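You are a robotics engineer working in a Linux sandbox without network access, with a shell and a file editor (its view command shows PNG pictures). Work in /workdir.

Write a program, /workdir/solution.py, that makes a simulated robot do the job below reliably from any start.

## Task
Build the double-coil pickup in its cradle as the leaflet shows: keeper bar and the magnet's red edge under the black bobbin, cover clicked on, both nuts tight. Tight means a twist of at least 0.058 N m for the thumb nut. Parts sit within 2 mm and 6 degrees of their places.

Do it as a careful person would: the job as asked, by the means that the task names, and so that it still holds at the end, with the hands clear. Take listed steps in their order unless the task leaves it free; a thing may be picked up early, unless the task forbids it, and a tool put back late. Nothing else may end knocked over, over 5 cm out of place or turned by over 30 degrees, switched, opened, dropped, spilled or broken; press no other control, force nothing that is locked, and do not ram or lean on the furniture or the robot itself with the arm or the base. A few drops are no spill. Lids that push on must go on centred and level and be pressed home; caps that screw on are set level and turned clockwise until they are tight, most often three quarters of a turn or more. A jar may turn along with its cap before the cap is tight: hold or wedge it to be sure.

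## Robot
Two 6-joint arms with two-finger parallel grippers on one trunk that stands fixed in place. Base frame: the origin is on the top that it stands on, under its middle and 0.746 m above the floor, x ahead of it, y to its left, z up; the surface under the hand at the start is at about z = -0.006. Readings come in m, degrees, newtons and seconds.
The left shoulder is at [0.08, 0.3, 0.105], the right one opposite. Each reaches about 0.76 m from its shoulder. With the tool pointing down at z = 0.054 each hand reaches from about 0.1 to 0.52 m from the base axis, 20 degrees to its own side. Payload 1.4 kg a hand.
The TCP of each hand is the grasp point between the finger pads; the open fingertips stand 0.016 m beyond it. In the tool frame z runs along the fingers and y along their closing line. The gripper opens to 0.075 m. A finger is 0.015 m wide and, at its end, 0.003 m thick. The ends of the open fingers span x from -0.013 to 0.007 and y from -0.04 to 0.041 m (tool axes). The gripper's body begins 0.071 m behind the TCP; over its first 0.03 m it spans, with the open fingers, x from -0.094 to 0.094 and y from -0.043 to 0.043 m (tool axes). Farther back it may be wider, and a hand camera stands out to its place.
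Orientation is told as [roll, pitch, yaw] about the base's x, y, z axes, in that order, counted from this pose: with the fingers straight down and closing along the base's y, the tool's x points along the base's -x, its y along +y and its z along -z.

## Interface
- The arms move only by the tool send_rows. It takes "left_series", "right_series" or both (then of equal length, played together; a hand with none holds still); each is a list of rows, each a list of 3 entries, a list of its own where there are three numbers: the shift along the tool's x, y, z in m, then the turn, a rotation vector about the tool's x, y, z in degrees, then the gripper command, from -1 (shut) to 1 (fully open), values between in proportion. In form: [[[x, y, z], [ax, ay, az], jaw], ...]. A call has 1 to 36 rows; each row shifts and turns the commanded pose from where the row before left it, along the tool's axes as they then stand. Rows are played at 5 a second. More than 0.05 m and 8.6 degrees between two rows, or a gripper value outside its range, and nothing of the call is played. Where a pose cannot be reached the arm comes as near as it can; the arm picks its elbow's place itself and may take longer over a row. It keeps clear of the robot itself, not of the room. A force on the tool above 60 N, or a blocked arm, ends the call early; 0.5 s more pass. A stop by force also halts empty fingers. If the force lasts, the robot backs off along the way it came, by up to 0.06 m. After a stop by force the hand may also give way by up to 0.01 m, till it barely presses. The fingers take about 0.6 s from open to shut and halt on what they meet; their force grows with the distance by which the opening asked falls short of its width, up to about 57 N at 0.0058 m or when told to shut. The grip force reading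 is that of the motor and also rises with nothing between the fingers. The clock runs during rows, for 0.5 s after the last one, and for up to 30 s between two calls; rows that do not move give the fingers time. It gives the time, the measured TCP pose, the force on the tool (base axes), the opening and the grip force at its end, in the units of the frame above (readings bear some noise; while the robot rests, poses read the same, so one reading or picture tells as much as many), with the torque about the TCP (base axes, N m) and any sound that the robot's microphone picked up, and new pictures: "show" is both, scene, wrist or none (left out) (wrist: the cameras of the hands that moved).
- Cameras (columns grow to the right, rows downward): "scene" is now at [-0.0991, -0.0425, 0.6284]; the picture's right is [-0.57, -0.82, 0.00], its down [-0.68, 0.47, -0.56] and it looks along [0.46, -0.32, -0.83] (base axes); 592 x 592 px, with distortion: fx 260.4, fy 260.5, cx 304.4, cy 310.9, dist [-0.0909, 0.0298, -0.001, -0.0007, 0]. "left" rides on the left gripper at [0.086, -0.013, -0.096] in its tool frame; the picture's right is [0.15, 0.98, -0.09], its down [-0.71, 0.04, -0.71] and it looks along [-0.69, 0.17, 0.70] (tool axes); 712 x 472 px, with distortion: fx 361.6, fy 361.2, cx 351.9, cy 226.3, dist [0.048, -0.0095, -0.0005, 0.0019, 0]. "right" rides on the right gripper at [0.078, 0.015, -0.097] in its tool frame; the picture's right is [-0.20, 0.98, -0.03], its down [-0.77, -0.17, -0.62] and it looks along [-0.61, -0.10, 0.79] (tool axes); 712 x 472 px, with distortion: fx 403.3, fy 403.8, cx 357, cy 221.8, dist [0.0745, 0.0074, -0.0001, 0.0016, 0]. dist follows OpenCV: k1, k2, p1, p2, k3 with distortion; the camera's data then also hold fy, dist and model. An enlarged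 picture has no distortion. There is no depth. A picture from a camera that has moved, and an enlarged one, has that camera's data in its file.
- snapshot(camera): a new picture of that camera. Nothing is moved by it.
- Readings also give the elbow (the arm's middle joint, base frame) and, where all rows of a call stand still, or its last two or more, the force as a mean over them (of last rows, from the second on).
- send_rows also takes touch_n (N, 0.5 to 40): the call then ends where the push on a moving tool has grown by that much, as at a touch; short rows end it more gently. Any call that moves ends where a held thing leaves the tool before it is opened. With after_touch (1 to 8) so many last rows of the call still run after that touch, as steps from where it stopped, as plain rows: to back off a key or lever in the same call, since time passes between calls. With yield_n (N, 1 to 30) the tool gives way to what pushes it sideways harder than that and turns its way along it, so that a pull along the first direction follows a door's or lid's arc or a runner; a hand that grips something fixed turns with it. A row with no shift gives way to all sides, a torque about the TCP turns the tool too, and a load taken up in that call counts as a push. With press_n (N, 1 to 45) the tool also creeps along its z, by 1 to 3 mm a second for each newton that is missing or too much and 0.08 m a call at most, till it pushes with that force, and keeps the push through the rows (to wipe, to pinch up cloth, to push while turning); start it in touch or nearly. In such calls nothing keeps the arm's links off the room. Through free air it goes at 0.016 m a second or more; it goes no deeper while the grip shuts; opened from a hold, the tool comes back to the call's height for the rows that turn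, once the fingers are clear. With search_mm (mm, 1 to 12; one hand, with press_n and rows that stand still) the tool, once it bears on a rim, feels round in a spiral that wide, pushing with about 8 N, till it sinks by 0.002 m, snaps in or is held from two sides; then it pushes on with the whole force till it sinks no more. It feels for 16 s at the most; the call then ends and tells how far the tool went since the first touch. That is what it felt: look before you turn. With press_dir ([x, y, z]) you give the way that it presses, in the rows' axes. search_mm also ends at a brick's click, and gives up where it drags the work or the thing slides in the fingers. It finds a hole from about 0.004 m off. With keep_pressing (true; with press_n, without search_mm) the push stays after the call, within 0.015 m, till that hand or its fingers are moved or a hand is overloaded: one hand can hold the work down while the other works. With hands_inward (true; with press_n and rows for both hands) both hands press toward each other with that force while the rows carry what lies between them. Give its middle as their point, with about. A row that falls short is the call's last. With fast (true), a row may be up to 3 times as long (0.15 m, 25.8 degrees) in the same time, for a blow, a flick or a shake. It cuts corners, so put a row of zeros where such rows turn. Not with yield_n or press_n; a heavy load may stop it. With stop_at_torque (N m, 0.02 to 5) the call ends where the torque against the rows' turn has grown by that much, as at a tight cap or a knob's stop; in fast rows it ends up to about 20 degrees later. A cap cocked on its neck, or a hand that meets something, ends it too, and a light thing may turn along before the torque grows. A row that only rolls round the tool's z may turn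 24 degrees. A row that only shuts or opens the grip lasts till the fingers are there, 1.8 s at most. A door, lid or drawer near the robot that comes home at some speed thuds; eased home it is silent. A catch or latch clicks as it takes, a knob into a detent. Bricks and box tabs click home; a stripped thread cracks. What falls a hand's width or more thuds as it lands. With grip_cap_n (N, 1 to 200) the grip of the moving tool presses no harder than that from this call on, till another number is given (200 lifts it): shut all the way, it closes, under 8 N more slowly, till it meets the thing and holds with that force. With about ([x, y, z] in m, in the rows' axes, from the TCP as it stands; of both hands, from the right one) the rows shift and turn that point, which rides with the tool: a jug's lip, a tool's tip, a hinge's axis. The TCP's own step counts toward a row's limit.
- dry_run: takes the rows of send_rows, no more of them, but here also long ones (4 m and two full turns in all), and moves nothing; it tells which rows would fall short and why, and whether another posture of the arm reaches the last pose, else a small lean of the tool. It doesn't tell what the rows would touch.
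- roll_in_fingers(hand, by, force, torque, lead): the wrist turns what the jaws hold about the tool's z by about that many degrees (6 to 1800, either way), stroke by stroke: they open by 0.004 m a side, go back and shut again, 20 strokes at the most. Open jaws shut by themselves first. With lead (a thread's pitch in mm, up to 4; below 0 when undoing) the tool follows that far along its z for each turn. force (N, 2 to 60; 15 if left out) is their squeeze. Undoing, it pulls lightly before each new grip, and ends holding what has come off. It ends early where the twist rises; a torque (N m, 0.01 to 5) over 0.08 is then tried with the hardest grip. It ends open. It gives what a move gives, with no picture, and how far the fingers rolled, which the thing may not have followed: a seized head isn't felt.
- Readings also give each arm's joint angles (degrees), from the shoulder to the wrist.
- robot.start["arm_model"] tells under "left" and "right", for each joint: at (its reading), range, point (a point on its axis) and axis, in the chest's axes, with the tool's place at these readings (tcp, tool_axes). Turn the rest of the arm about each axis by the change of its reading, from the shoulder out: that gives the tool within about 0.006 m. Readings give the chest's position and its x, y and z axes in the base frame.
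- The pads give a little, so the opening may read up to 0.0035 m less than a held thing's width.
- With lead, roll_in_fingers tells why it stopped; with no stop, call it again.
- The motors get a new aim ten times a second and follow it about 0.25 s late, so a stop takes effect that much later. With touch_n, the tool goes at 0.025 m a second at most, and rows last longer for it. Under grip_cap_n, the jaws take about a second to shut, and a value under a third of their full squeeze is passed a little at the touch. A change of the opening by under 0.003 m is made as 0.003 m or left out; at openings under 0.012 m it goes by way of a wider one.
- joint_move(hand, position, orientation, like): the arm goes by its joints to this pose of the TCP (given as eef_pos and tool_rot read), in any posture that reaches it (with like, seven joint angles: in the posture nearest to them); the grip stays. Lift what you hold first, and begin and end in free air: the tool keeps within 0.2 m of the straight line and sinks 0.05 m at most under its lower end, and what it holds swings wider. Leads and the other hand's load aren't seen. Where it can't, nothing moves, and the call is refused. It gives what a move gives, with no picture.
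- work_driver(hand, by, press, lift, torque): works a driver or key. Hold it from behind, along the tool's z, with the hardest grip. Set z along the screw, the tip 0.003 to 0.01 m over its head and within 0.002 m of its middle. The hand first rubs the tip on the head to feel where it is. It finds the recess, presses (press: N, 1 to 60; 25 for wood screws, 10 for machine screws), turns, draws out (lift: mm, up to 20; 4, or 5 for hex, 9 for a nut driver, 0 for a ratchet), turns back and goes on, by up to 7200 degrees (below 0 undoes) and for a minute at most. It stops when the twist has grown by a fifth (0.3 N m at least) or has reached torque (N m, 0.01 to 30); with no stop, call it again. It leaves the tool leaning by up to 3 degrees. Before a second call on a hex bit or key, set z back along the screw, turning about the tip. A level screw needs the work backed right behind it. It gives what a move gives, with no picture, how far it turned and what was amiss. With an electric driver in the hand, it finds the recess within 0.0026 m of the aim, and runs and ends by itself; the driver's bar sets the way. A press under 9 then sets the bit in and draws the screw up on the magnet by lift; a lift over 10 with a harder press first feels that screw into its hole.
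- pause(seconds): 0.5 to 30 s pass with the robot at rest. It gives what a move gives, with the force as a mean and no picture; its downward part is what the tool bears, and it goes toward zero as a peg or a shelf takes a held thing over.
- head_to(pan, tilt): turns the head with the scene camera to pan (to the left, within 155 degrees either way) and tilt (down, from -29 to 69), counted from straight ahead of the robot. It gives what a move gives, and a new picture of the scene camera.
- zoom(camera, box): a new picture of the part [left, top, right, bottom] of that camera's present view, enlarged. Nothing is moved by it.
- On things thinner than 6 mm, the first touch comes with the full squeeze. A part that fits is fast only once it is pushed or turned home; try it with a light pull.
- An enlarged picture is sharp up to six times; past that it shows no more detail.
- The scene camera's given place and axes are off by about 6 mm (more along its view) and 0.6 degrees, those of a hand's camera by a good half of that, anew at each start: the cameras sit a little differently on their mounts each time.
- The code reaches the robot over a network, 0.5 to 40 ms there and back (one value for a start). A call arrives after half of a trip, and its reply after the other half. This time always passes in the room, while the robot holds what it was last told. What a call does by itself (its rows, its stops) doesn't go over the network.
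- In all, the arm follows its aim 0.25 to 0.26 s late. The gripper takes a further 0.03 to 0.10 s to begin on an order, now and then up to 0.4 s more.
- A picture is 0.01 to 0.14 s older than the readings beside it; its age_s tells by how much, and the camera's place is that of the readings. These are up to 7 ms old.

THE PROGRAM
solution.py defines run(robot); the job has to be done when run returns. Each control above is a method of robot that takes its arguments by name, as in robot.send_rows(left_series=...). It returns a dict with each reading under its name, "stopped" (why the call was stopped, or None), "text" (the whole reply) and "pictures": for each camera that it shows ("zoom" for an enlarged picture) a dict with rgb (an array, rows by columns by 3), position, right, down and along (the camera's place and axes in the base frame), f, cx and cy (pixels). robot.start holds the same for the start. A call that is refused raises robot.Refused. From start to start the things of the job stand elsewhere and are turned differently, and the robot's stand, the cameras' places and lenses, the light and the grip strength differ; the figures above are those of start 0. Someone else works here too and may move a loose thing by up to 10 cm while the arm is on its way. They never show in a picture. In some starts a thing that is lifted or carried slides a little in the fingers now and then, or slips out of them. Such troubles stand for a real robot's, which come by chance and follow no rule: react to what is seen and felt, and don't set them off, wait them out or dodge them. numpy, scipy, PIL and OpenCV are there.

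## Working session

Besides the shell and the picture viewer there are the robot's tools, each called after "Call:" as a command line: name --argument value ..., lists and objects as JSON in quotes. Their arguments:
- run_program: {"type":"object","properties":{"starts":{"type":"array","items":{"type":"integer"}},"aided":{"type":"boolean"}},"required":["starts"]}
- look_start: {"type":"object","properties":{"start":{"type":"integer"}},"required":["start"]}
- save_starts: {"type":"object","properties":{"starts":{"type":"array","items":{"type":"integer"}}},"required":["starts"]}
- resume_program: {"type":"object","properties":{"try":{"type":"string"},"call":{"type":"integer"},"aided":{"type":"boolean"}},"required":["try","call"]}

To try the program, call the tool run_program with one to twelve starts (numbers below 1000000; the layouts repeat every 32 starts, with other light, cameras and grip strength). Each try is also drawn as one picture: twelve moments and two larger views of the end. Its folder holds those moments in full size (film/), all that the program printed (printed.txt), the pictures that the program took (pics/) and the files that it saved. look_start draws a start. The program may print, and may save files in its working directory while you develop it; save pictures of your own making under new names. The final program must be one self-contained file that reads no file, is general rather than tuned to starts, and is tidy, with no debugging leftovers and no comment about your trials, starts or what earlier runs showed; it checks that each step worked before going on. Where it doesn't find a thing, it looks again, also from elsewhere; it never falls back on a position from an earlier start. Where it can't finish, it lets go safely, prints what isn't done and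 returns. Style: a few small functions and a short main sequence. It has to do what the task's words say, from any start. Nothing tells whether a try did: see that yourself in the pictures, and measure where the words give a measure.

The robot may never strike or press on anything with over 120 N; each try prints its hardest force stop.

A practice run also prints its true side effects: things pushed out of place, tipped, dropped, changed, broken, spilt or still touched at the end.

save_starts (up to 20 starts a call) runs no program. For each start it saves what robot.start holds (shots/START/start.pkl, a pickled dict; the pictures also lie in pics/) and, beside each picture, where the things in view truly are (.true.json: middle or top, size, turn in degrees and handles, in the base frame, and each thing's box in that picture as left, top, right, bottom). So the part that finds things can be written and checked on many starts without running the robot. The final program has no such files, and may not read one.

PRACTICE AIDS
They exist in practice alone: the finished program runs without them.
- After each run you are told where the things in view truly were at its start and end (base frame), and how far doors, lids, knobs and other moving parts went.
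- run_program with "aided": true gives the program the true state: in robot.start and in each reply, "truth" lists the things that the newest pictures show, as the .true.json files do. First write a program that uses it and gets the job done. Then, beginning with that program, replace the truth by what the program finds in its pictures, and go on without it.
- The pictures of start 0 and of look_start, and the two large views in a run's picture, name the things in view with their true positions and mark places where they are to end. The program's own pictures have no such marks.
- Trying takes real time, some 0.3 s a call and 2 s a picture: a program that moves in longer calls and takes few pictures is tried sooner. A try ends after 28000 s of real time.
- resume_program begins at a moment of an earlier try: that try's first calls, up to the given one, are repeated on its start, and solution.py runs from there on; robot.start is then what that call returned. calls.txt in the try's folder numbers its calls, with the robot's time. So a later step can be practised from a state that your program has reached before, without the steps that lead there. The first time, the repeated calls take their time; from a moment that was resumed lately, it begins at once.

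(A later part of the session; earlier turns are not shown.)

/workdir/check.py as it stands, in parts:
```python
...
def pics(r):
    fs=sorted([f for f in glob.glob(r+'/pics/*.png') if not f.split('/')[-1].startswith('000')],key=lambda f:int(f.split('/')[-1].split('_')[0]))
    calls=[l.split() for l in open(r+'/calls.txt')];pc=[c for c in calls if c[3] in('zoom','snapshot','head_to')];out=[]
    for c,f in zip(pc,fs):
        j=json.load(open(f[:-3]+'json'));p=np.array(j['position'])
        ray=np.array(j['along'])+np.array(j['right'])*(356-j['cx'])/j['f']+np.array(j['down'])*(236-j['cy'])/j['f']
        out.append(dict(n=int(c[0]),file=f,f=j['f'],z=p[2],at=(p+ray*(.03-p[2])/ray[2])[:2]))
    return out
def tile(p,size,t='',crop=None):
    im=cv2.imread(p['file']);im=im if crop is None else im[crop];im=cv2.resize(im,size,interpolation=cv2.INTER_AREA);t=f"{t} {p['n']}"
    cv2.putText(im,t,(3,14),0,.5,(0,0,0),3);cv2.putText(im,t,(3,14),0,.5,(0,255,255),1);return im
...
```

View /workdir/tmp/m206.jpg

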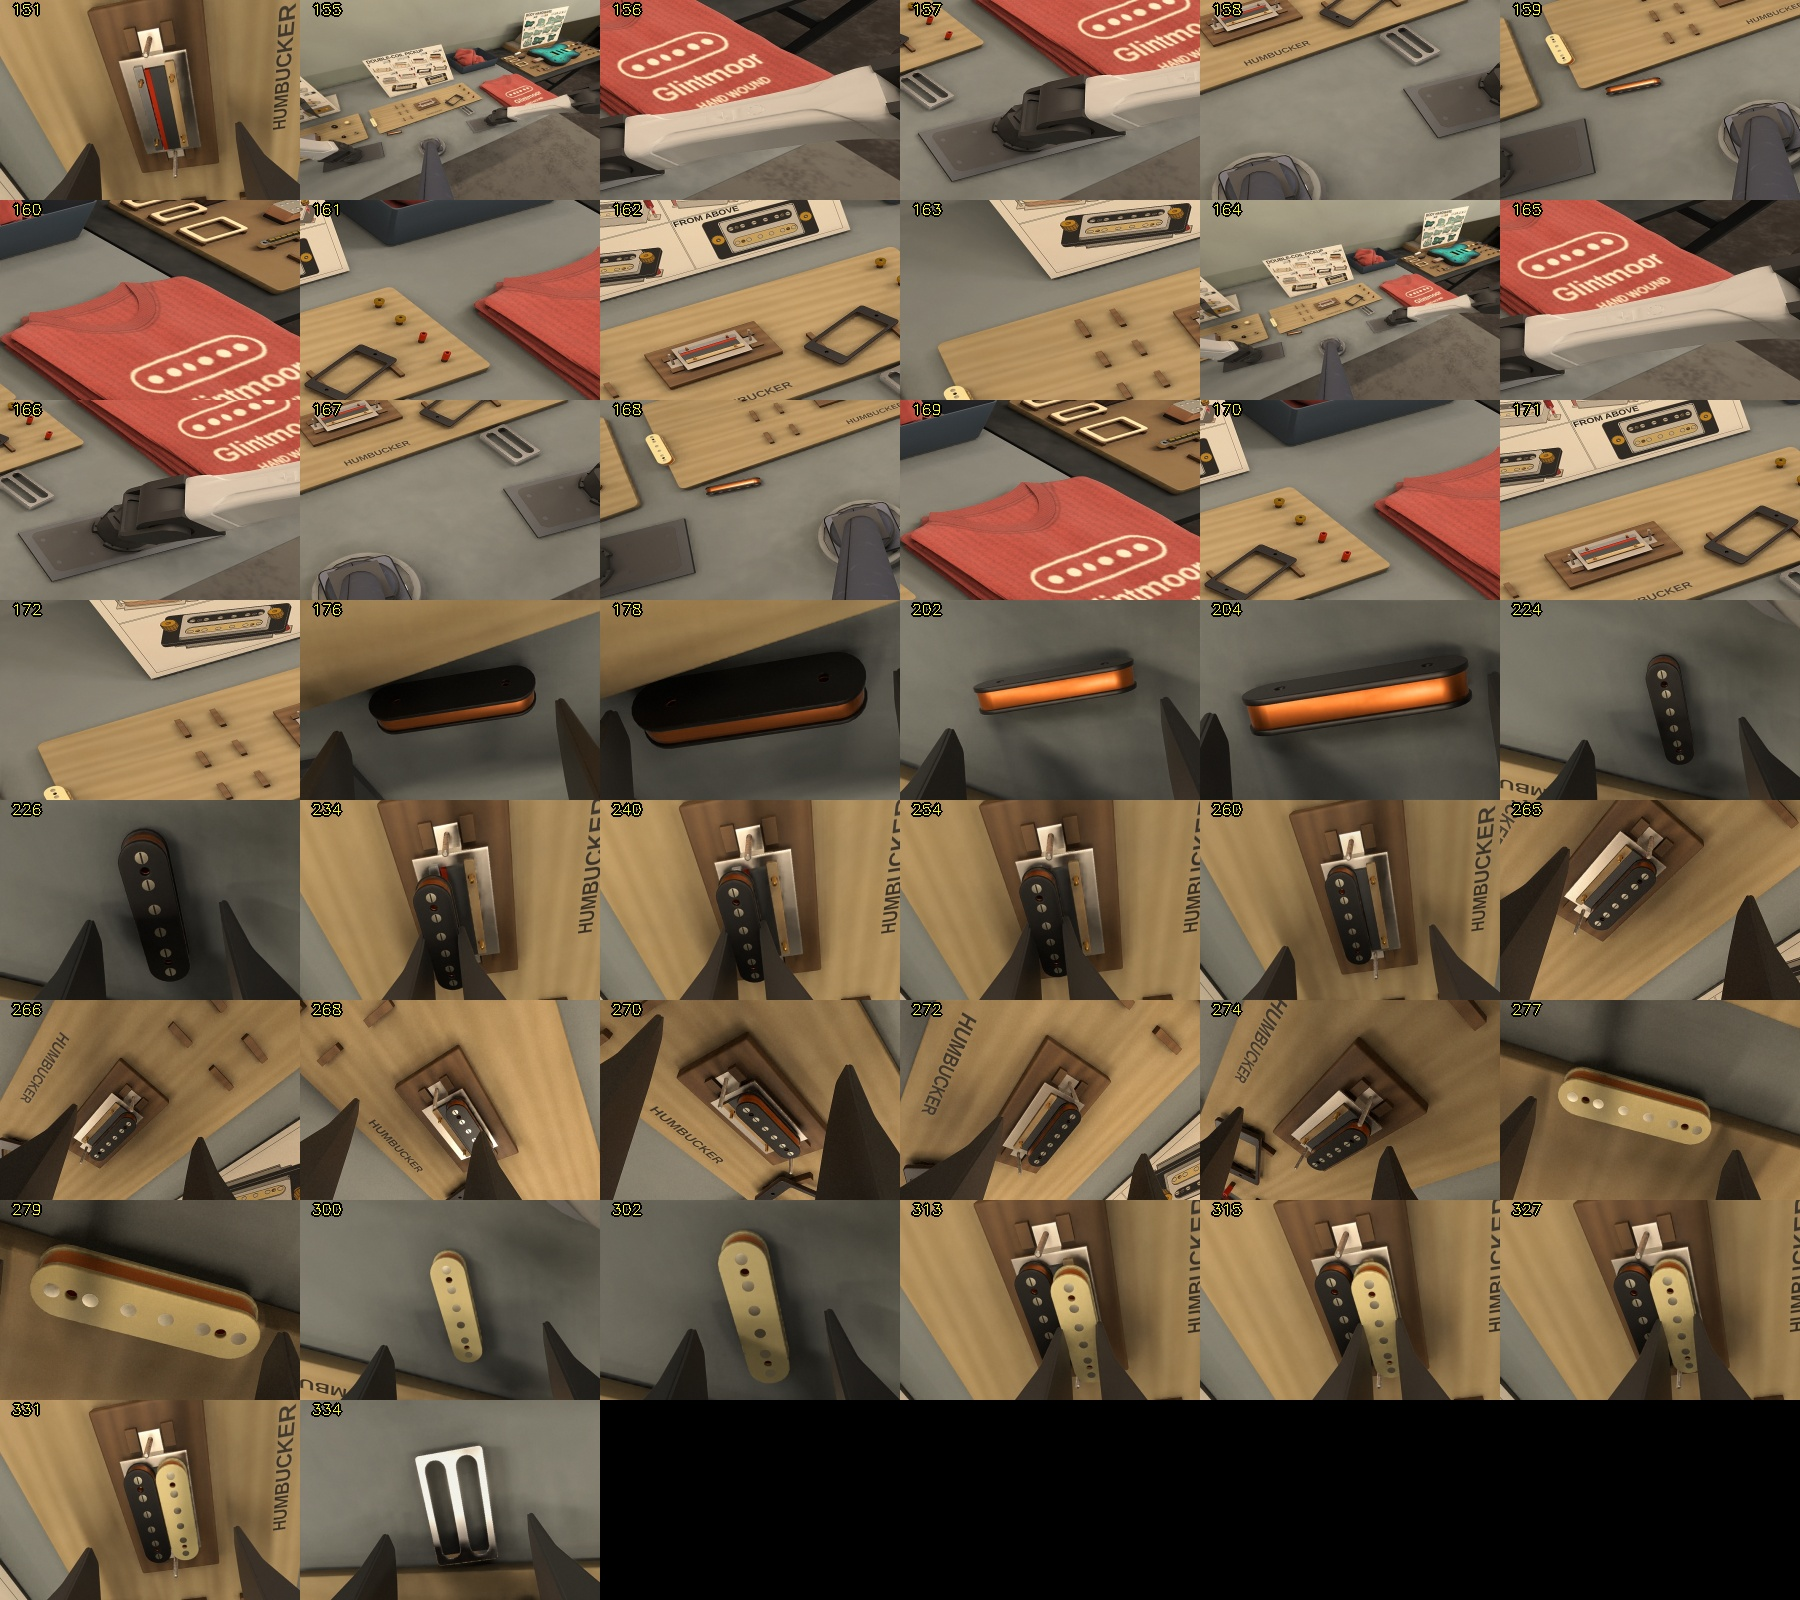

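View /workdir/tmp/m227.jpg

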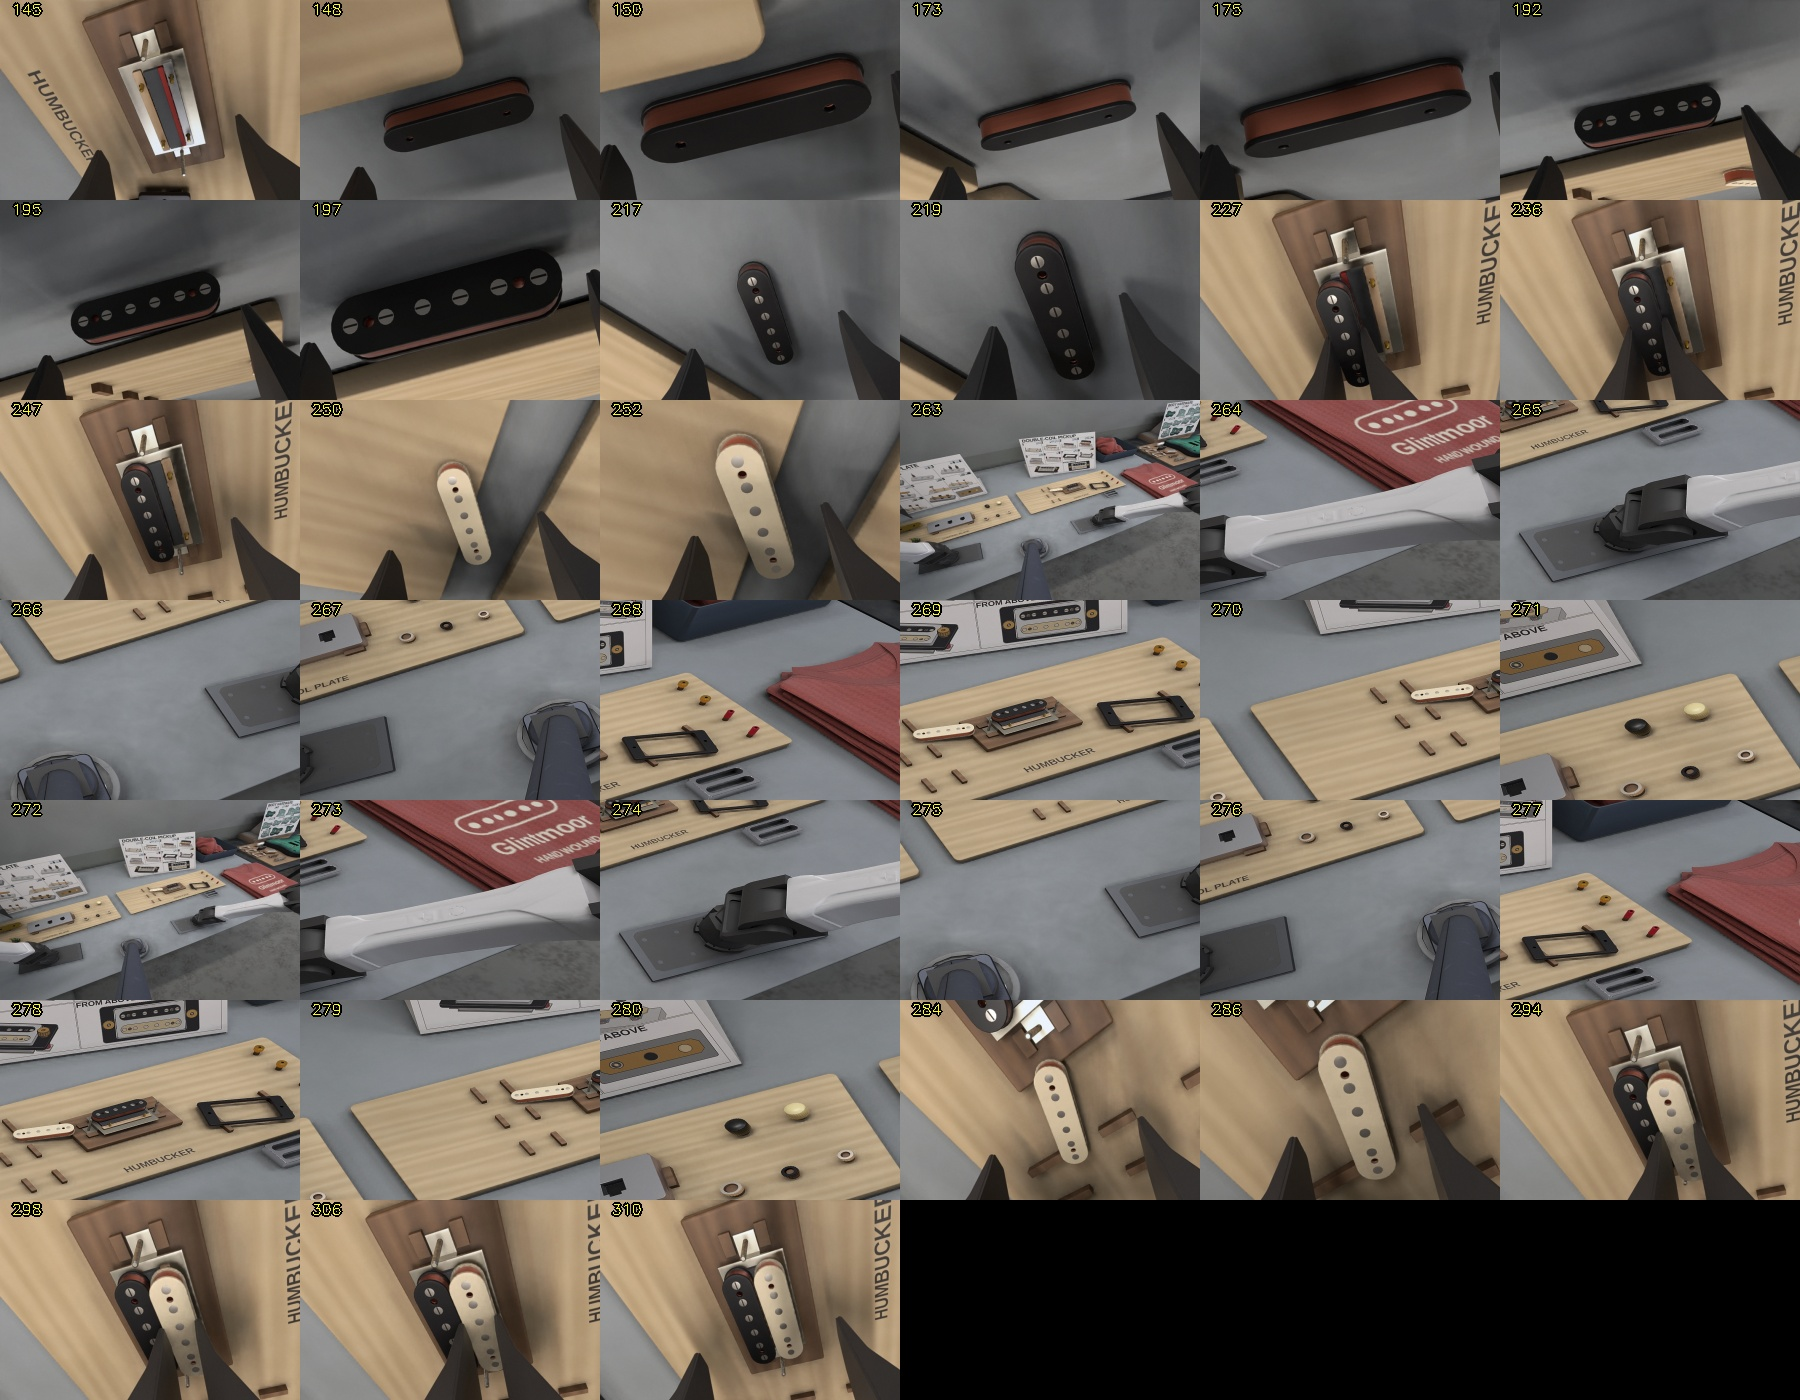

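Call:
run_program --starts '[210,248,222,225,213,207]'

```text
start 210: the program ran to its end; ended at 1224 s after 703 calls; force stops 0; side effects: none; picture: runs/054_start210/film.png
truly, at the start (base frame, m): maple spacer middle [0.228, -0.047, 0.016], turned 65.0 degrees; steel keeper bar middle [0.288, -0.045, 0.016], turned -115.0 degrees; bar magnet middle [0.344, -0.046, 0.016], turned 98.0 degrees; black bobbin middle [0.302, 0.085, 0.013], turned -122.0 degrees; cream bobbin middle [0.174, 0.083, 0.008], turned 39.0 degrees; mounting ring middle [0.222, -0.331, 0.017], turned 120.0 degrees; height sleeve middle [0.194, -0.437, 0.023], turned -94.0 degrees; height sleeve middle [0.241, -0.44, 0.023], turned -94.0 degrees; pickup cover middle [0.17, -0.154, 0.014], turned 154.0 degrees; thumb nut middle [0.288, -0.443, 0.02], turned 86.0 degrees; thumb nut middle [0.335, -0.446, 0.02], turned 164.0 degrees; folded red t-shirt middle [0.115, -0.64, 0.021], turned -92.0 degrees; black dome knob middle [0.349, 0.226, 0.023], turned -94.0 degrees; folded red t-shirt middle [0.132, -0.636, 0.001], turned -95.0 degrees; alloy jig middle [0.319, 0.403, 0.016], turned -94.0 degrees; cream dome knob middle [0.345, 0.169, 0.023], turned -94.0 degrees
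truly, at the end (base frame, m): black bobbin middle [0.291, -0.187, 0.036], turned -94.0 degrees; cream bobbin middle [0.271, -0.186, 0.036], turned 86.0 degrees; mounting ring middle [0.281, -0.186, 0.038], turned -94.0 degrees; pickup cover middle [0.281, -0.186, 0.036], turned -94.0 degrees; thumb nut middle [0.284, -0.141, 0.046], turned 61.0 degrees; thumb nut middle [0.278, -0.232, 0.046], turned 134.0 degrees; alloy jig middle [0.319, 0.403, 0.016], turned -94.0 degrees; control plate work board middle [0.319, 0.403, 0.006], turned -94.0 degrees; large ring nut middle [0.264, 0.263, 0.017], turned -94.0 degrees; small black ring nut middle [0.26, 0.209, 0.017], turned -94.0 degrees; black dome knob middle [0.349, 0.226, 0.023], turned -94.0 degrees; small silver ring nut middle [0.257, 0.156, 0.017], turned -94.0 degrees; brass control plate middle [0.384, 0.604, 0.015], turned -94.0 degrees; cream dome knob middle [0.345, 0.169, 0.023], turned -94.0 degrees; folded red t-shirt middle [0.115, -0.64, 0.021], turned -92.0 degrees; folded red t-shirt middle [0.132, -0.636, 0.001], turned -95.0 degrees

start 248: the program ran to its end; ended at 1592 s after 840 calls; force stops 0; side effects: none; picture: runs/054_start248/film.png
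truly, at the start (base frame, m): maple spacer middle [0.306, -0.01, 0.012], turned -72.0 degrees; steel keeper bar middle [0.26, -0.022, 0.012], turned 94.0 degrees; bar magnet middle [0.362, 0.002, 0.012], turned 100.0 degrees; black bobbin middle [0.394, 0.144, 0.006], turned 55.0 degrees; cream bobbin middle [0.278, 0.138, -0.001], turned 13.0 degrees; mounting ring middle [0.321, -0.271, 0.013], turned -43.0 degrees; height sleeve middle [0.353, -0.358, 0.018], turned -80.0 degrees; pickup cover middle [0.227, -0.132, 0.009], turned -156.0 degrees; thumb nut middle [0.394, -0.351, 0.016], turned 135.0 degrees; thumb nut middle [0.435, -0.344, 0.016], turned -79.0 degrees; black dome knob middle [0.309, 0.279, 0.023], turned -80.0 degrees; cream dome knob middle [0.319, 0.22, 0.023], turned -80.0 degrees; pickup base plate middle [0.335, -0.13, 0.027], turned -80.0 degrees; small black ring nut middle [0.223, 0.241, 0.017], turned -80.0 degrees; large ring nut middle [0.214, 0.296, 0.017], turned -80.0 degrees; control plate leaflet middle [0.487, 0.494, 0.134], turned -80.0 degrees
truly, at the end (base frame, m): black bobbin middle [0.343, -0.129, 0.03], turned 99.0 degrees; cream bobbin middle [0.326, -0.132, 0.03], turned 99.0 degrees; mounting ring middle [0.335, -0.13, 0.032], turned 98.0 degrees; pickup cover middle [0.335, -0.13, 0.03], turned -81.0 degrees; thumb nut middle [0.329, -0.09, 0.039], turned 56.0 degrees; thumb nut middle [0.341, -0.17, 0.039], turned 165.0 degrees; alloy jig middle [0.237, 0.452, 0.016], turned -80.0 degrees; control plate work board middle [0.237, 0.452, 0.006], turned -80.0 degrees; large ring nut middle [0.214, 0.296, 0.017], turned -80.0 degrees; black dome knob middle [0.309, 0.279, 0.023], turned -80.0 degrees; small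 black ring nut middle [0.223, 0.241, 0.017], turned -80.0 degrees; cream dome knob middle [0.319, 0.22, 0.023], turned -80.0 degrees; small silver ring nut middle [0.233, 0.186, 0.017], turned -80.0 degrees; control plate leaflet middle [0.487, 0.494, 0.134], turned -80.0 degrees

start 222: the program ran to its end; ended at 1400 s after 784 calls; force stops 0; side effects: none; picture: runs/054_start222/film.png
truly, at the start (base frame, m): maple spacer middle [0.252, 0.06, 0.014], turned 93.0 degrees; steel keeper bar middle [0.206, 0.056, 0.014], turned -72.0 degrees; bar magnet middle [0.308, 0.078, 0.014], turned -51.0 degrees; black bobbin middle [0.215, 0.152, 0.012], turned -68.0 degrees; cream bobbin middle [0.013, 0.15, -0.001], turned 40.0 degrees; mounting ring middle [0.262, -0.193, 0.015], turned -70.0 degrees; pickup cover middle [0.129, -0.084, 0.001], turned 87.0 degrees; thumb nut middle [0.339, -0.275, 0.018], turned 132.0 degrees; thumb nut middle [0.38, -0.267, 0.018], turned 69.0 degrees; cream dome knob middle [0.25, 0.323, 0.021], turned -80.0 degrees; black dome knob middle [0.241, 0.375, 0.021], turned -80.0 degrees; small silver ring nut middle [0.175, 0.292, 0.016], turned -80.0 degrees; control plate leaflet middle [0.426, 0.57, 0.116], turned -80.0 degrees; pickup base plate middle [0.279, -0.055, 0.029], turned -80.0 degrees; red t-shirt middle [0.638, -0.436, 0.041], its own corners (two of the hem, then the upper outer ends) [[0.547, -0.46, 0.001], [0.645, -0.415, -0.002], [0.582, -0.577, 0.009], [0.559, -0.389, -0.002]], the middle of its top edge [0.753, -0.448, 0.001], 12% lying open; humbucker work board middle [0.279, -0.055, 0.008], turned -80.0 degrees
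truly, at the end (base frame, m): black bobbin middle [0.287, -0.053, 0.032], turned 99.0 degrees; cream bobbin middle [0.27, -0.056, 0.032], turned -81.0 degrees; mounting ring middle [0.28, -0.055, 0.034], turned 100.0 degrees; pickup cover middle [0.279, -0.055, 0.032], turned 100.0 degrees; thumb nut middle [0.273, -0.015, 0.041], turned -74.0 degrees; thumb nut middle [0.286, -0.094, 0.041], turned -132.0 degrees; black dome knob middle [0.241, 0.375, 0.021], turned -80.0 degrees; cream dome knob middle [0.25, 0.323, 0.021], turned -80.0 degrees; small black ring nut middle [0.166, 0.34, 0.016], turned -80.0 degrees; small silver ring nut middle [0.175, 0.292, 0.016], turned -80.0 degrees; alloy jig middle [0.176, 0.526, 0.015], turned -80.0 degrees; control plate work board middle [0.176, 0.526, 0.006], turned -80.0 degrees; control plate leaflet middle [0.426, 0.57, 0.116], turned -80.0 degrees; folded red t-shirt middle [0.226, -0.536, 0.023], turned -79.0 degrees; folded red t-shirt middle [0.242, -0.528, 0.002], turned -81.0 degrees

start 225: the program ran to its end; ended at 951 s after 599 calls; force stops 0; side effects: none; picture: runs/054_start225/film.png
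truly, at the start (base frame, m): maple spacer middle [0.177, -0.225, 0.017], turned -114.0 degrees; steel keeper bar middle [0.229, -0.234, 0.017], turned -75.0 degrees; bar magnet middle [0.287, -0.245, 0.017], turned 62.0 degrees; black bobbin middle [0.353, -0.119, 0.014], turned 69.0 degrees; cream bobbin middle [0.079, -0.101, 0.0], turned -164.0 degrees; mounting ring middle [0.145, -0.488, 0.017], turned 49.0 degrees; pickup cover middle [0.274, -0.47, 0.016], turned 178.0 degrees; brass control plate middle [0.41, 0.395, 0.015], turned -101.0 degrees; alloy jig middle [0.326, 0.22, 0.017], turned -101.0 degrees; control plate work board middle [0.326, 0.22, 0.008], turned -101.0 degrees; blue volume pot middle [0.313, 0.409, 0.029], turned -101.0 degrees; double-coil pickup leaflet middle [0.479, -0.473, 0.131], turned -102.0 degrees; toggle switch middle [0.326, 0.456, 0.032], turned -101.0 degrees; control plate leaflet middle [0.574, 0.17, 0.131], turned -101.0 degrees; pickup base plate middle [0.208, -0.358, 0.032], turned -101.0 degrees; humbucker work board middle [0.208, -0.358, 0.01], turned -101.0 degrees
truly, at the end (base frame, m): black bobbin middle [0.217, -0.36, 0.035], turned 79.0 degrees; cream bobbin middle [0.2, -0.357, 0.035], turned -101.0 degrees; mounting ring middle [0.145, -0.488, 0.017], turned 49.0 degrees; pickup cover middle [0.208, -0.358, 0.034], turned -101.0 degrees; thumb nut middle [0.183, -0.593, 0.02], turned 83.0 degrees; thumb nut middle [0.225, -0.601, 0.02], turned 26.0 degrees; green tone pot middle [0.303, 0.361, 0.029], turned -101.0 degrees; blue volume pot middle [0.313, 0.409, 0.029], turned -101.0 degrees; toggle switch middle [0.326, 0.456, 0.032], turned -101.0 degrees; brass control plate middle [0.41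, 0.395, 0.015], turned -101.0 degrees; alloy jig middle [0.326, 0.22, 0.017], turned -101.0 degrees; control plate work board middle [0.326, 0.22, 0.008], turned -101.0 degrees; folded red t-shirt middle [-0.018, -0.785, 0.024], turned -100.0 degrees; folded red t-shirt middle [0.0, -0.784, 0.003], turned -103.0 degrees; large ring nut middle [0.258, 0.099, 0.017], turned -101.0 degrees; small black ring nut middle [0.248, 0.051, 0.017], turned -101.0 degrees
Stopped: the right sleeve has moved. Not done: fit the right sleeve, fit the mounting ring, fit the left nut, fit the right nut, tighten the right nut, tighten the left nut

start 213: the program ran to its end; ended at 1342 s after 767 calls; force stops 0; side effects: none; picture: runs/054_start213/film.png
truly, at the start (base frame, m): maple spacer middle [0.274, 0.035, 0.023], turned 72.0 degrees; steel keeper bar middle [0.221, 0.035, 0.023], turned -83.0 degrees; bar magnet middle [0.331, 0.037, 0.023], turned -88.0 degrees; black bobbin middle [0.138, 0.174, 0.005], turned 92.0 degrees; cream bobbin middle [0.304, 0.188, 0.02], turned -92.0 degrees; mounting ring middle [0.229, -0.25, 0.024], turned 96.0 degrees; height sleeve middle [0.206, -0.35, 0.029], turned -91.0 degrees; pickup cover middle [0.131, -0.138, 0.008], turned 66.0 degrees; thumb nut middle [0.299, -0.351, 0.027], turned -54.0 degrees; thumb nut middle [0.345, -0.351, 0.027], turned -167.0 degrees; cream dome knob middle [0.32, 0.275, 0.028], turned -91.0 degrees; black dome knob middle [0.321, 0.328, 0.028], turned -91.0 degrees; small black ring nut middle [0.239, 0.308, 0.022], turned -91.0 degrees; small silver ring nut middle [0.238, 0.258, 0.022], turned -91.0 degrees; large ring nut middle [0.239, 0.358, 0.022], turned -91.0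 degrees; double-coil pickup leaflet middle [0.524, -0.132, 0.13], turned -92.0 degrees
truly, at the end (base frame, m): black bobbin middle [0.288, -0.098, 0.043], turned 89.0 degrees; cream bobbin middle [0.268, -0.098, 0.043], turned -91.0 degrees; mounting ring middle [0.278, -0.098, 0.044], turned 89.0 degrees; pickup cover middle [0.278, -0.098, 0.042], turned 90.0 degrees; thumb nut middle [0.278, -0.054, 0.052], turned 141.0 degrees; thumb nut middle [0.277, -0.143, 0.052], turned -5.0 degrees; large ring nut middle [0.239, 0.358, 0.022], turned -91.0 degrees; black dome knob middle [0.321, 0.328, 0.028], turned -91.0 degrees; small black ring nut middle [0.239, 0.308, 0.022], turned -91.0 degrees; alloy jig middle [0.284, 0.492, 0.022], turned -91.0 degrees; control plate work board middle [0.284, 0.492, 0.013], turned -91.0 degrees; cream dome knob middle [0.32, 0.275, 0.028], turned -91.0 degrees; small silver ring nut middle [0.238, 0.258, 0.022], turned -91.0 degrees; control plate leaflet middle [0.537, 0.49, 0.13], turned -91.0 degrees; folded red t-shirt middle [0.137, -0.561, 0.029], turned -89.0 degrees; folded red t-shirt middle [0.154, -0.556, 0.008], turned -92.0 degrees

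start 207: the program ran to its end; ended at 1264 s after 707 calls; force stops 0; side effects: none; picture: runs/054_start207/film.png
truly, at the start (base frame, m): maple spacer middle [0.193, -0.201, 0.016], turned -97.0 degrees; steel keeper bar middle [0.247, -0.216, 0.016], turned 73.0 degrees; bar magnet middle [0.3, -0.219, 0.016], turned 91.0 degrees; black bobbin middle [0.333, -0.112, 0.013], turned 85.0 degrees; cream bobbin middle [0.16, -0.065, 0.009], turned -179.0 degrees; mounting ring middle [0.162, -0.468, 0.017], turned -86.0 degrees; pickup cover middle [0.293, -0.392, 0.016], turned 120.0 degrees; alloy jig middle [0.325, 0.246, 0.017], turned -100.0 degrees; control plate work board middle [0.325, 0.246, 0.008], turned -100.0 degrees; double-coil pickup leaflet middle [0.484, -0.431, 0.127], turned -91.0 degrees; brass control plate middle [0.403, 0.425, 0.016], turned -100.0 degrees; blue volume pot middle [0.305, 0.436, 0.029], turned -100.0 degrees; control plate leaflet middle [0.575, 0.204, 0.127], turned -100.0 degrees; pickup base plate middle [0.227, -0.336, 0.032], turned -100.0 degrees; humbucker work board middle [0.227, -0.336, 0.009], turned -100.0 degrees; toggle switch middle [0.316, 0.484, 0.033], turned -100.0 degrees
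truly, at the end (base frame, m): black bobbin middle [0.236, -0.337, 0.034], turned 80.0 degrees; cream bobbin middle [0.219, -0.334, 0.034], turned -100.0 degrees; mounting ring middle [0.227, -0.337, 0.036], turned 80.0 degrees; pickup cover middle [0.227, -0.336, 0.034], turned -100.0 degrees; thumb nut middle [0.234, -0.296, 0.043], turned 165.0 degrees; thumb nut middle [0.22, -0.376, 0.043], turned -8.0 degrees; green tone pot middle [0.297, 0.387, 0.029], turned -100.0 degrees; blue volume pot middle [0.305, 0.436, 0.029], turned -100.0 degrees; toggle switch middle [0.316, 0.484, 0.033], turned -100.0 degrees; brass control plate middle [0.403, 0.425, 0.016], turned -100.0 degrees; alloy jig middle [0.325, 0.246, 0.017], turned -100.0 degrees; control plate work board middle [0.325, 0.246, 0.008], turned -100.0 degrees; folded red t-shirt middle [0.016, -0.771, 0.024], turned -98.0 degrees; folded red t-shirt middle [0.033, -0.769, 0.003], turned -101.0 degrees; large ring nut middle [0.26, 0.122, 0.017], turned -100.0 degrees; small black ring nut middle [0.252, 0.073, 0.017], turned -100.0 degrees
```

```bash
cd /workdir
for d in runs/054*; do echo $d; grep -v -E "send_rows|zoom" $d/calls.txt | tail -n +3; done; ./P <<'E'
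from check import *
P=[p for p in pics('runs/054_start225') if p['n']>=330 and p['z']<.4]
print([(p['n'],p['file'].split('/')[-1]) for p in P])
P=P[:30];cols=6
T=[tile(p,(330,220)) for p in P]
while len(T)%cols:T.append(T[0]*0)
cv2.imwrite('tmp/m.jpg',np.vstack([np.hstack(T[i:i+cols]) for i in range(0,len(T),cols)]))
E
```

```text
runs/054_start207
runs/054_start210
runs/054_start213
runs/054_start222
runs/054_start225
315 562.7 s snapshot
359 673.7 s snapshot
375 695.4 s snapshot
402 726.9 s snapshot
418 743.4 s snapshot
445 774.8 s snapshot
461 793.5 s snapshot
477 810.4 s snapshot
505 846.9 s snapshot
521 866.5 s snapshot
537 887.6 s snapshot
564 918.4 s snapshot
591 950.7 s snapshot
runs/054_start248
[(332, '369_zoom.png'), (335, '372_zoom.png'), (338, '375_zoom.png'), (341, '379_zoom.png'), (344, '382_zoom.png'), (346, '384_zoom.png'), (356, '395_zoom.png'), (370, '409_zoom.png'), (372, '411_zoom.png'), (386, '425_zoom.png'), (388, '427_zoom.png'), (399, '438_zoom.png'), (413, '452_zoom.png'), (415, '454_zoom.png'), (429, '468_zoom.png'), (431, '470_zoom.png'), (442, '481_zoom.png'), (456, '495_zoom.png'), (458, '497_zoom.png'), (472, '511_zoom.png'), (474, '513_zoom.png'), (488, '527_zoom.png'), (490, '529_zoom.png'), (501, '540_zoom.png'), (516, '555_zoom.png'), (518, '557_zoom.png'), (532, '571_zoom.png'), (534, '573_zoom.png'), (548, '587_zoom.png'), (550, '589_zoom.png'), (561, '600_zoom.png'), (575, '614_zoom.png'), (577, '616_zoom.png'), (588, '627_zoom.png')]
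```

View /workdir/tmp/m.jpg

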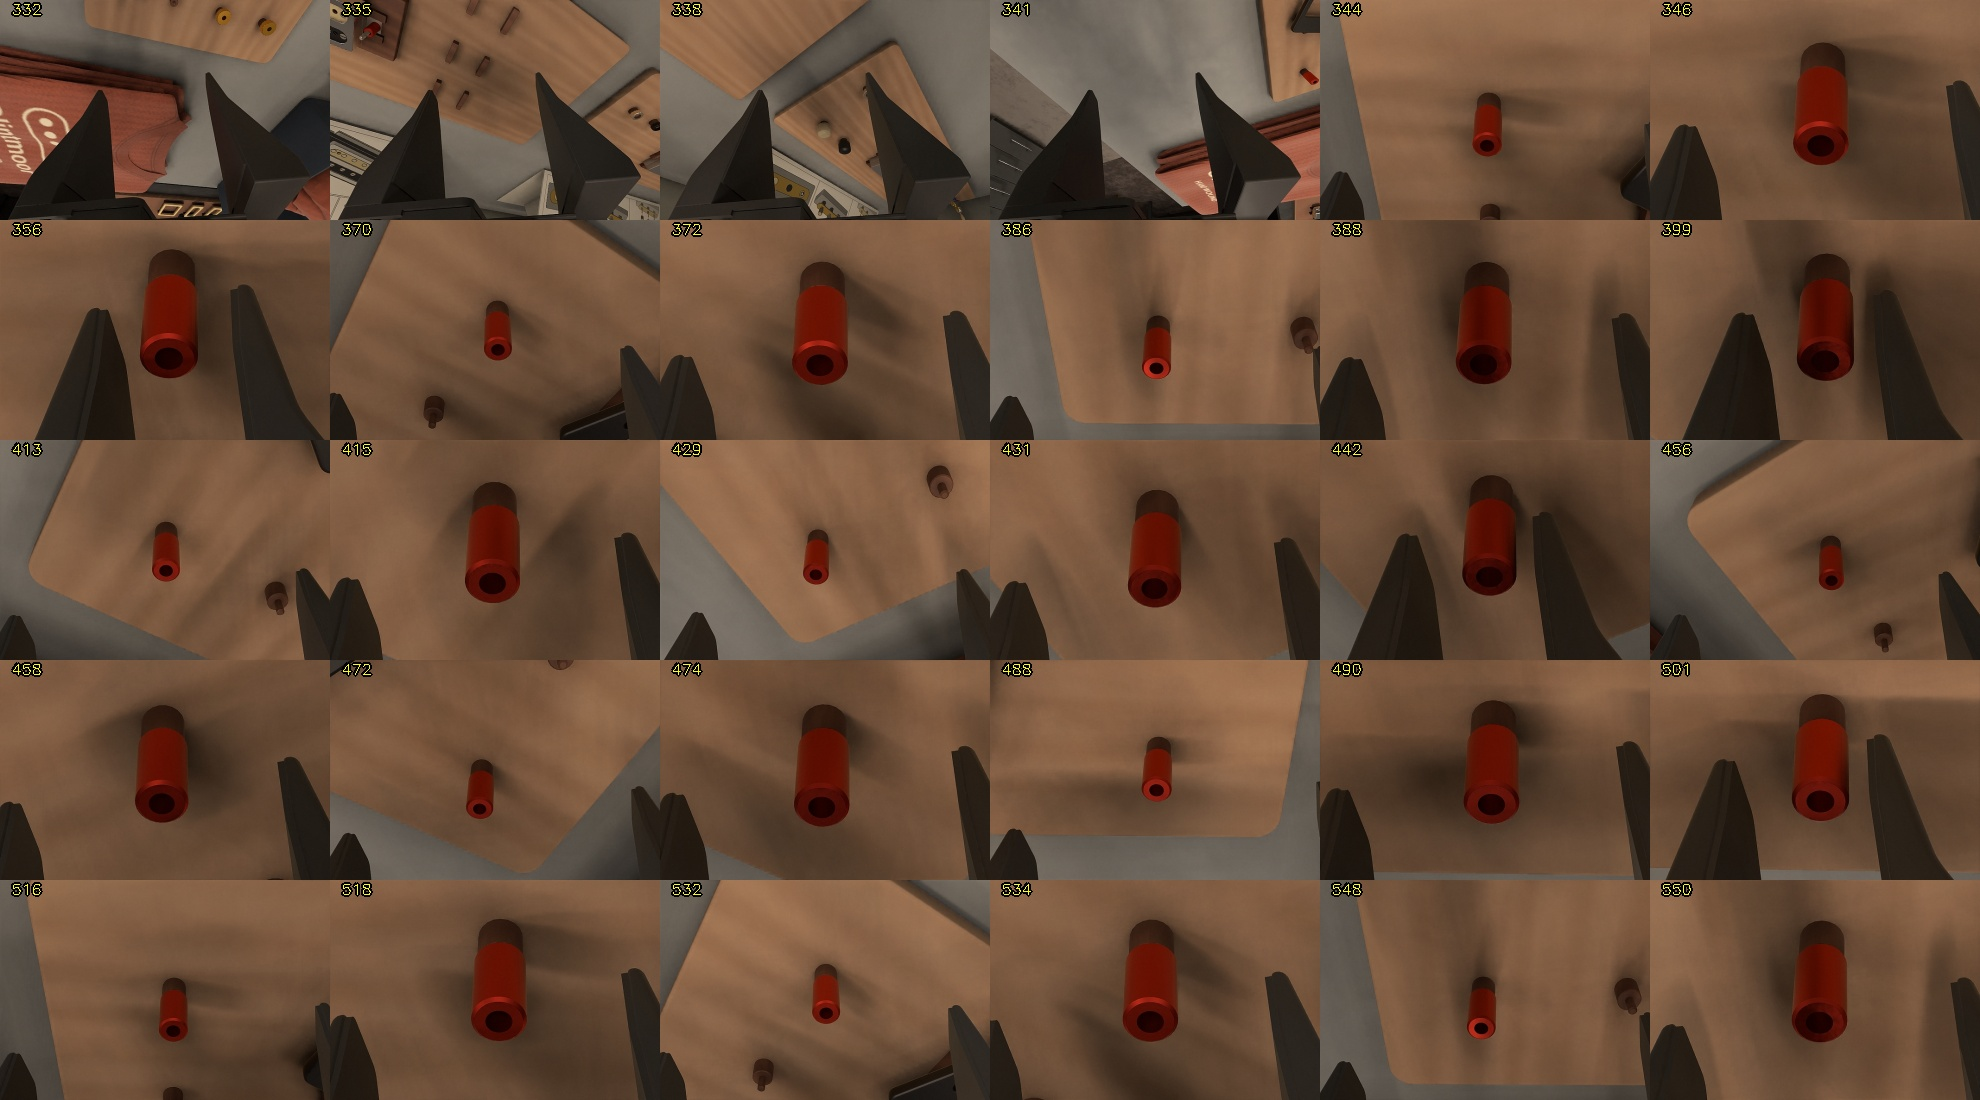

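```bash
cd /workdir && cat src/g_job.py
```

```text
# ---------------------------------------------------------------- getting about

class Worker:
    """Moves the arms about the bench, finds the parts and takes them."""

    PARKING = {"right": (-124, 400, 130), "left": (25, 210, 130)}

    def __init__(self, robot):
        self.robot, self.mishaps = robot, (Trouble, robot.Refused, ValueError)
        self.right, self.left = self.arms = Arm(robot, "right"), Arm(robot, "left")
        self.bench = self.robot_base = self.busy = self.hold = self.held = None
        self.tried, self.gaps = Counter(), defaultdict(list)

    def park(self, arm):
        end = arm.around(*(-85, 230, 130) if self.hold and arm is self.right else self.PARKING[arm.side])
        drawn = arm.swung_clear(arm.around(arm.bearing(arm.hand), 230, 130))
        stops = [*(self.route(arm, drawn) if self.bench else [drawn]), arm.drawn_in(end, 230), end]
        arm.go(*map(arm.within_reach, stops))
        if arm.astray:
            arm.renew_aim()
        self.busy = None

    def route(self, arm, target):
        """Stops that lead up and over everything, drawn in or swung aside where something tall is in the way."""
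        def raised(T):
            return shift(z=max(0, self.bench.spot(z=SCREW_TOP)[2, 3] + 28 - T[2, 3])) @ T

        def over(T, distance):
            roll = np.clip(wrap(yaw_of(T) - arm.bearing(T)), -105, 105)
            return arm.around(arm.bearing(T), min(distance, arm.distance(T)), raised(T)[2, 3]) @ turn(z=roll)

        start, routes = arm.hand @ shift(z=10), {}
        for distance, detour in product((np.inf, 300, 230, 180) if self.busy else (230, 180), (False, True)):
            tops = [over(start, distance), over(target, distance)]
            if detour:
                tops = [raised(start), *map(arm.swung_clear, tops), raised(target)]
            with suppress(Trouble):
                stops = [arm.within_reach(T) for T in (start, *tops, target)]
                routes.setdefault(min(8, round(arm.room_along(stops, self.bench.solids()))), stops)
            if 8 in routes:
                break
        if not routes:
            raise Trouble("a place is out of reach")
        return routes[max(routes)]

    def travel(self, arm, target, run_in=20.0):
        """Cross over to the target, and come in along the fingers."""
        if self.busy not in (arm, None):
            self.park(self.busy)
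        stops, self.busy = self.route(arm, target @ shift(z=run_in)), arm
        arm.go(*stops)
        arm.run_in(target)

    def survey(self):
        """The whole table, by the head's camera."""
        if self.busy:
            self.park(self.busy)
        plain = self.robot.snapshot(camera="scene")["pictures"]["scene"]
        whole = View(plain)
        boxes = [frame(plain, whole.camera, box(shift(x, y), 280, 250), 6)
                 for x in (130, 400) for y in (-600, -360, -120, 120)]
        tiles = [View(self.robot.zoom(camera="scene", box=corners)["pictures"]["zoom"]) for corners in boxes]
        return overhead([whole] + tiles, (-40, -730), (570, 290))

    def aligned(self, view):
        view.blockers = [(arm.bulk(), np.eye(4), 0) for arm in self.arms]
        view.move(self.robot_base)
        self.bench.follow_board(view)
        if not self.bench.neighbours:
            self.bench.find_neighbours(view)
        view.blockers += [(shape, T, -4) for shape, T in self.bench.neighbours if shape in (LEAFLET, ROBOT_FEET)]
        return view

    def look_round(self):
        """Overhead views of the table: by the head's camera, then by the hand's from several places."""
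        yield self.aligned(self.survey())
        arm = self.right
        for x, y in ((x, y) for y in (-30, -170) for x in (0, 140, 280, -140, -280)):
            place = self.bench.spot(x, y, 65)
            self.travel(arm, arm.around(arm.bearing(place), np.clip(arm.distance(place), 160, 400), place[2, 3]), 5)
            close, middle = arm.look(box(arm.hand, 400, 400), 1), arm.hand[:2, 3]
            view = overhead([close], middle - 170, middle + 170)
            view.blockers = close.blockers + [(shape, T, 0) for shape, T in self.bench.neighbours[1:]]
            yield view

    def calibrate(self, arm):
        """Learn the arm's errors by looking at the cradle from several postures."""
        side = self.bench.spot(z=PLATE, yaw=self.bench.facing)
        ahead = shift(*side[:3, 3]) @ turn(z=arm.bearing(side))
        across = ahead @ turn(z=-72 if self.bench.facing else 72)
        arm.sights, arm.jaw = [], WIDE_OPEN
        self.travel(arm, arm.drawn_in(ahead @ shift(z=70), 380))
        arm.learn_fingers()
        arm.learn_errors(self.bench.cradle)
        for stop in (across @ shift(-15, 0, 50), across @ shift(-100, 0, 55), ahead @ shift(50, 0, 70) @ turn(x=18),
                     ahead @ shift(-30, 0, 45) @ turn(-15, -15), side @ shift(-90, 0, 55), side @ shift(-10, 0, 35)):
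            stop = arm.drawn_in(stop, 380)
            if arm.room(stop, self.bench.solids()) > 8:
                arm.go(stop)
                arm.learn_errors(self.bench.cradle)
        if len(arm.sights) < 3:
            raise Trouble("the hand's camera does not make out the cradle")

    def feel_scale(self):
        """Touch the base plate: its true distance from the camera tells the size of all things."""
        arm, bench = self.right, self.bench
        arm.open_to(30)
        arm.go(bench.spot(z=PLATE + 30, yaw=bench.facing))
        arm.run_in(bench.spot(z=PLATE + 7, yaw=bench.facing))
        arm.learn_errors(bench.cradle)
        if not arm.sink(bench.spot(z=PLATE - 8, yaw=bench.facing), TOUCH + 2):
            arm.learn_errors(bench.cradle, touching=True)
        arm.camera = turn(*arm.errors[13:16]) @ arm.camera
        arm.errors[13:16] = 0
        arm.go(arm.hand @ shift(z=30))

    def get_ready(self):
        """Find the cradle, learn the right arm's errors on it, and note where the parts lie."""
        for arm in self.arms:
            self.park(arm)
        for pan in (-20, -35, -5):
            self.robot.head_to(pan=pan, tilt=58)
            view = self.survey()
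            fit, scale = find_cradle(view)
            DBG.log('cradle', fit.share, scale, six_of(fit.T)); DBG.keep('scene', view)  #D
            if fit.share > 0.4:
                break
        else:
            raise Trouble("the cradle is not to be seen")
        facing = 180 * (abs(wrap(yaw_of(fit.T) + 180 - self.right.bearing(fit.T))) < 106)
        self.bench, Shape.scale = Bench(shift(*fit.T[:3, 3]) @ turn(z=yaw_of(fit.T)), facing), scale
        self.bench.find_neighbours(view)
        self.calibrate(self.right)
        self.feel_scale()
        guess = shift(*gap(view.camera, fit.T)[:3] * (Shape.scale / scale - 1)) @ fit.T
        fit = locate(view, WORK_BOARD, guess, [2, 2, 2, 0.3, 0.3, 0.5])
        self.robot_base, self.bench.neighbours = self.bench.cradle @ inv(fit.T), []
        DBG.log('board', fit.share, six_of(self.robot_base))  #D
        view = self.aligned(view)
        view.blockers = view.blockers[2:]
        for part in PARTS:
            self.bench.search(view, part)
        DBG.pic('parts', view, [(p.shape, T) for p, T in self.bench.loose.items()] + [(WORK_BOARD, self.bench.cradle)])  #D
        for bar in {KEEPER, SPACER} - set(self.bench.loose):
            self.find(bar)
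        self.bench.tell_bars_apart()

    def find(self, part):
        for view in self.look_round():
            self.bench.search(view, part)
            if part not in self.bench.loose and self.bench.mistaken.pop(part, None):
                self.bench.search(view, part)
            DBG.pic('find', view, [(p.shape, T) for p, T in self.bench.loose.items()]); DBG.keep('find', view, bench=DBG.bench(self.bench))  #D
            if part in self.bench.loose:
                return
        raise Trouble("the " + part.name + " is not to be seen")

    def hover(self, hold):
        """Look at the part from close by. True if it lies as expected."""
        arm, part, bench = hold.arm, hold.part, self.bench
        expected = bench.loose[part]
        if len(arm.sights) < 3:
            self.calibrate(arm)
        arm.trim, arm.jaw = np.zeros(6), WIDE_OPEN
        self.travel(arm, hold.above(expected, WIDE_OPEN, 24))
        view = arm.look(part.corners(expected, 18), 5)
        fit = bench.identify(view, part, expected, 4)
        if fit.share < 0.55:
            fit = best([fit, bench.identify(view, part, expected, 10)])
        change = gap(expected @ part.middle, fit.T @ part.middle)
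        DBG.log('hover', part.name, fit.share, change.round(1), 'tilt', tilt_of(fit.T)); DBG.pic('hover', view, [(part.shape, fit.T)], '%.2f' % fit.share); DBG.keep('hover', view, guess=expected, part=part.name, bench=DBG.bench(bench))  #D
        if fit.share < 0.45:
            bench.doubt(part)
            return False
        alike = norm(change[:3]) < 12 and norm(change[3:5] if part.round else change[3:]) < 8
        bench.loose[part] = along_sight(fit.T, view.camera, expected[2, 3]) if alike and part.round else fit.T
        return alike and not bench.on_guides(part, bench.loose[part])

    def measure(self, arm, part, guess):
        view = arm.look(part.corners(guess, 6), 5)
        slant = 0.3 if abs(guess[2, 2]) > 0.999 else 1.5
        fit = locate(view, part.shape, guess, [1.5, 1.5, 1.5, slant, slant, 1])
        DBG.log('measure', part.name, fit.share, six_of(inv(guess) @ fit.T), 'z', (inv(self.bench.cradle) @ fit.T)[2, 3] / Shape.scale); DBG.pic('measure', view, [(part.shape, fit.T)], '%.2f' % fit.share); DBG.keep('measure', view, guess=guess, part=part.name, fit=fit.T)  #D
        if fit.share < 0.35:
            raise Trouble("the " + part.name + " has moved")
        return along_sight(fit.T, view.camera, guess[2, 3]) if part.round else fit.T

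    def pick(self, hold):
        """Grip the part. A small one's height is felt, since a picture tells it poorly."""
        arm, part, T = hold.arm, hold.part, self.bench.loose[hold.part]
        arm.jaw = min(WIDE_OPEN, hold.width + 30)
        arm.run_in(hold.above(T, arm.jaw, 8))
        T = self.measure(arm, part, T)
        arm.open_to(hold.width + hold.spare)
        if part.round and hold.square and T[2, 2] > 0.99:
            if not arm.sink(T @ hold.pose @ shift(z=-25), step=2.5):
                arm.trim[2] -= np.clip(hold.solids.clearance(carry(arm.hand, Fingers(arm.jaw).skin)).min(), -3, 3)
            DBG.log('ground', arm.trim[2], arm.push)  #D
            arm.go(T @ hold.pose @ shift(z=4), stride=8)
            T = self.measure(arm, part, T)
        grasp = T @ hold.pose
        arm.sink(grasp, step=3)
        arm.settle(grasp, 1.0, 0.8)
        if gap(grasp, arm.hand)[2] > 5:
            raise Trouble("the fingers do not get down to the " + part.name)
        for attempt in range(5):
            if attempt:
                arm.open_to(hold.width + hold.spare)
                arm.nudge([0, 0, np.clip(gap(arm.hand, grasp)[2], -2, 2), 0, 0, 0])
            arm.grip(25)
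            miss = six_of(inv(grasp) @ arm.hand)
            DBG.log('gripped', arm.opening, hold.width, miss, arm.push)  #D
            exact = hold.square and part.floor - part.hold > part.entry - 3
            if abs(miss[2]) < (0.6 if exact else 1.5) or (miss[2] > 0 and arm.push > TOUCH + 1):
                break
        if not -3 < arm.opening - hold.width < 1.2:
            raise Trouble("the fingers missed the " + part.name)
        del self.bench.loose[part]
        self.hold, self.held = hold, inv(hold.pose @ offset(miss * [1, 0, 1, 0, 1, 0]))

    def release(self, arm):
        self.hold = None
        if not arm.jaw:
            arm.open_to(arm.opening + 8)
        arm.go(arm.within_reach(arm.hand @ shift(z=20)), stride=8)

    def lay_down(self, let_go, resting):
        arm, part = self.hold.arm, self.hold.part
        hand = let_go @ inv(self.held)
        self.travel(arm, shift(z=12) @ hand, 10)
        arm.sink(shift(z=-8) @ hand, step=2)
        DBG.log('laid', gap(hand, arm.hand).round(1), arm.push)  #D
        self.bench.loose[part] = resting
        self.release(arm)

    def fetch(self, part):
        """Take the part in a hold that can fit it, laying it down and taking it anew where needed.

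        A part that is on its guides already stays there, since pulling at it could lift the whole work.
        """
        for _ in range(12):
            if part not in self.bench.loose:
                self.find(part)
            if self.bench.on_guides(part, self.bench.loose[part]):
                return
            holds, k, lay_down = plan(self.bench, self.arms, part, self.tried)
            if k is None:
                self.bench.doubt(part)
                continue
            DBG.log('PLAN', part.name, k, holds[k].arm.side, six_of(holds[k].pose).round(), 'spare', holds[k].spare, 'lean', tilt_of(self.bench.loose[part] @ holds[k].pose), lay_down and six_of(inv(self.bench.cradle) @ lay_down[0]).round())  #D
            self.tried[k] += 1
            if not self.hover(holds[k]):
                self.tried[k] -= 0.8
                continue
            self.pick(holds[k])
            self.tried.clear()
            if lay_down is None:
                return
            self.lay_down(*lay_down)
        raise Trouble("the " + part.name + " cannot be taken")
```

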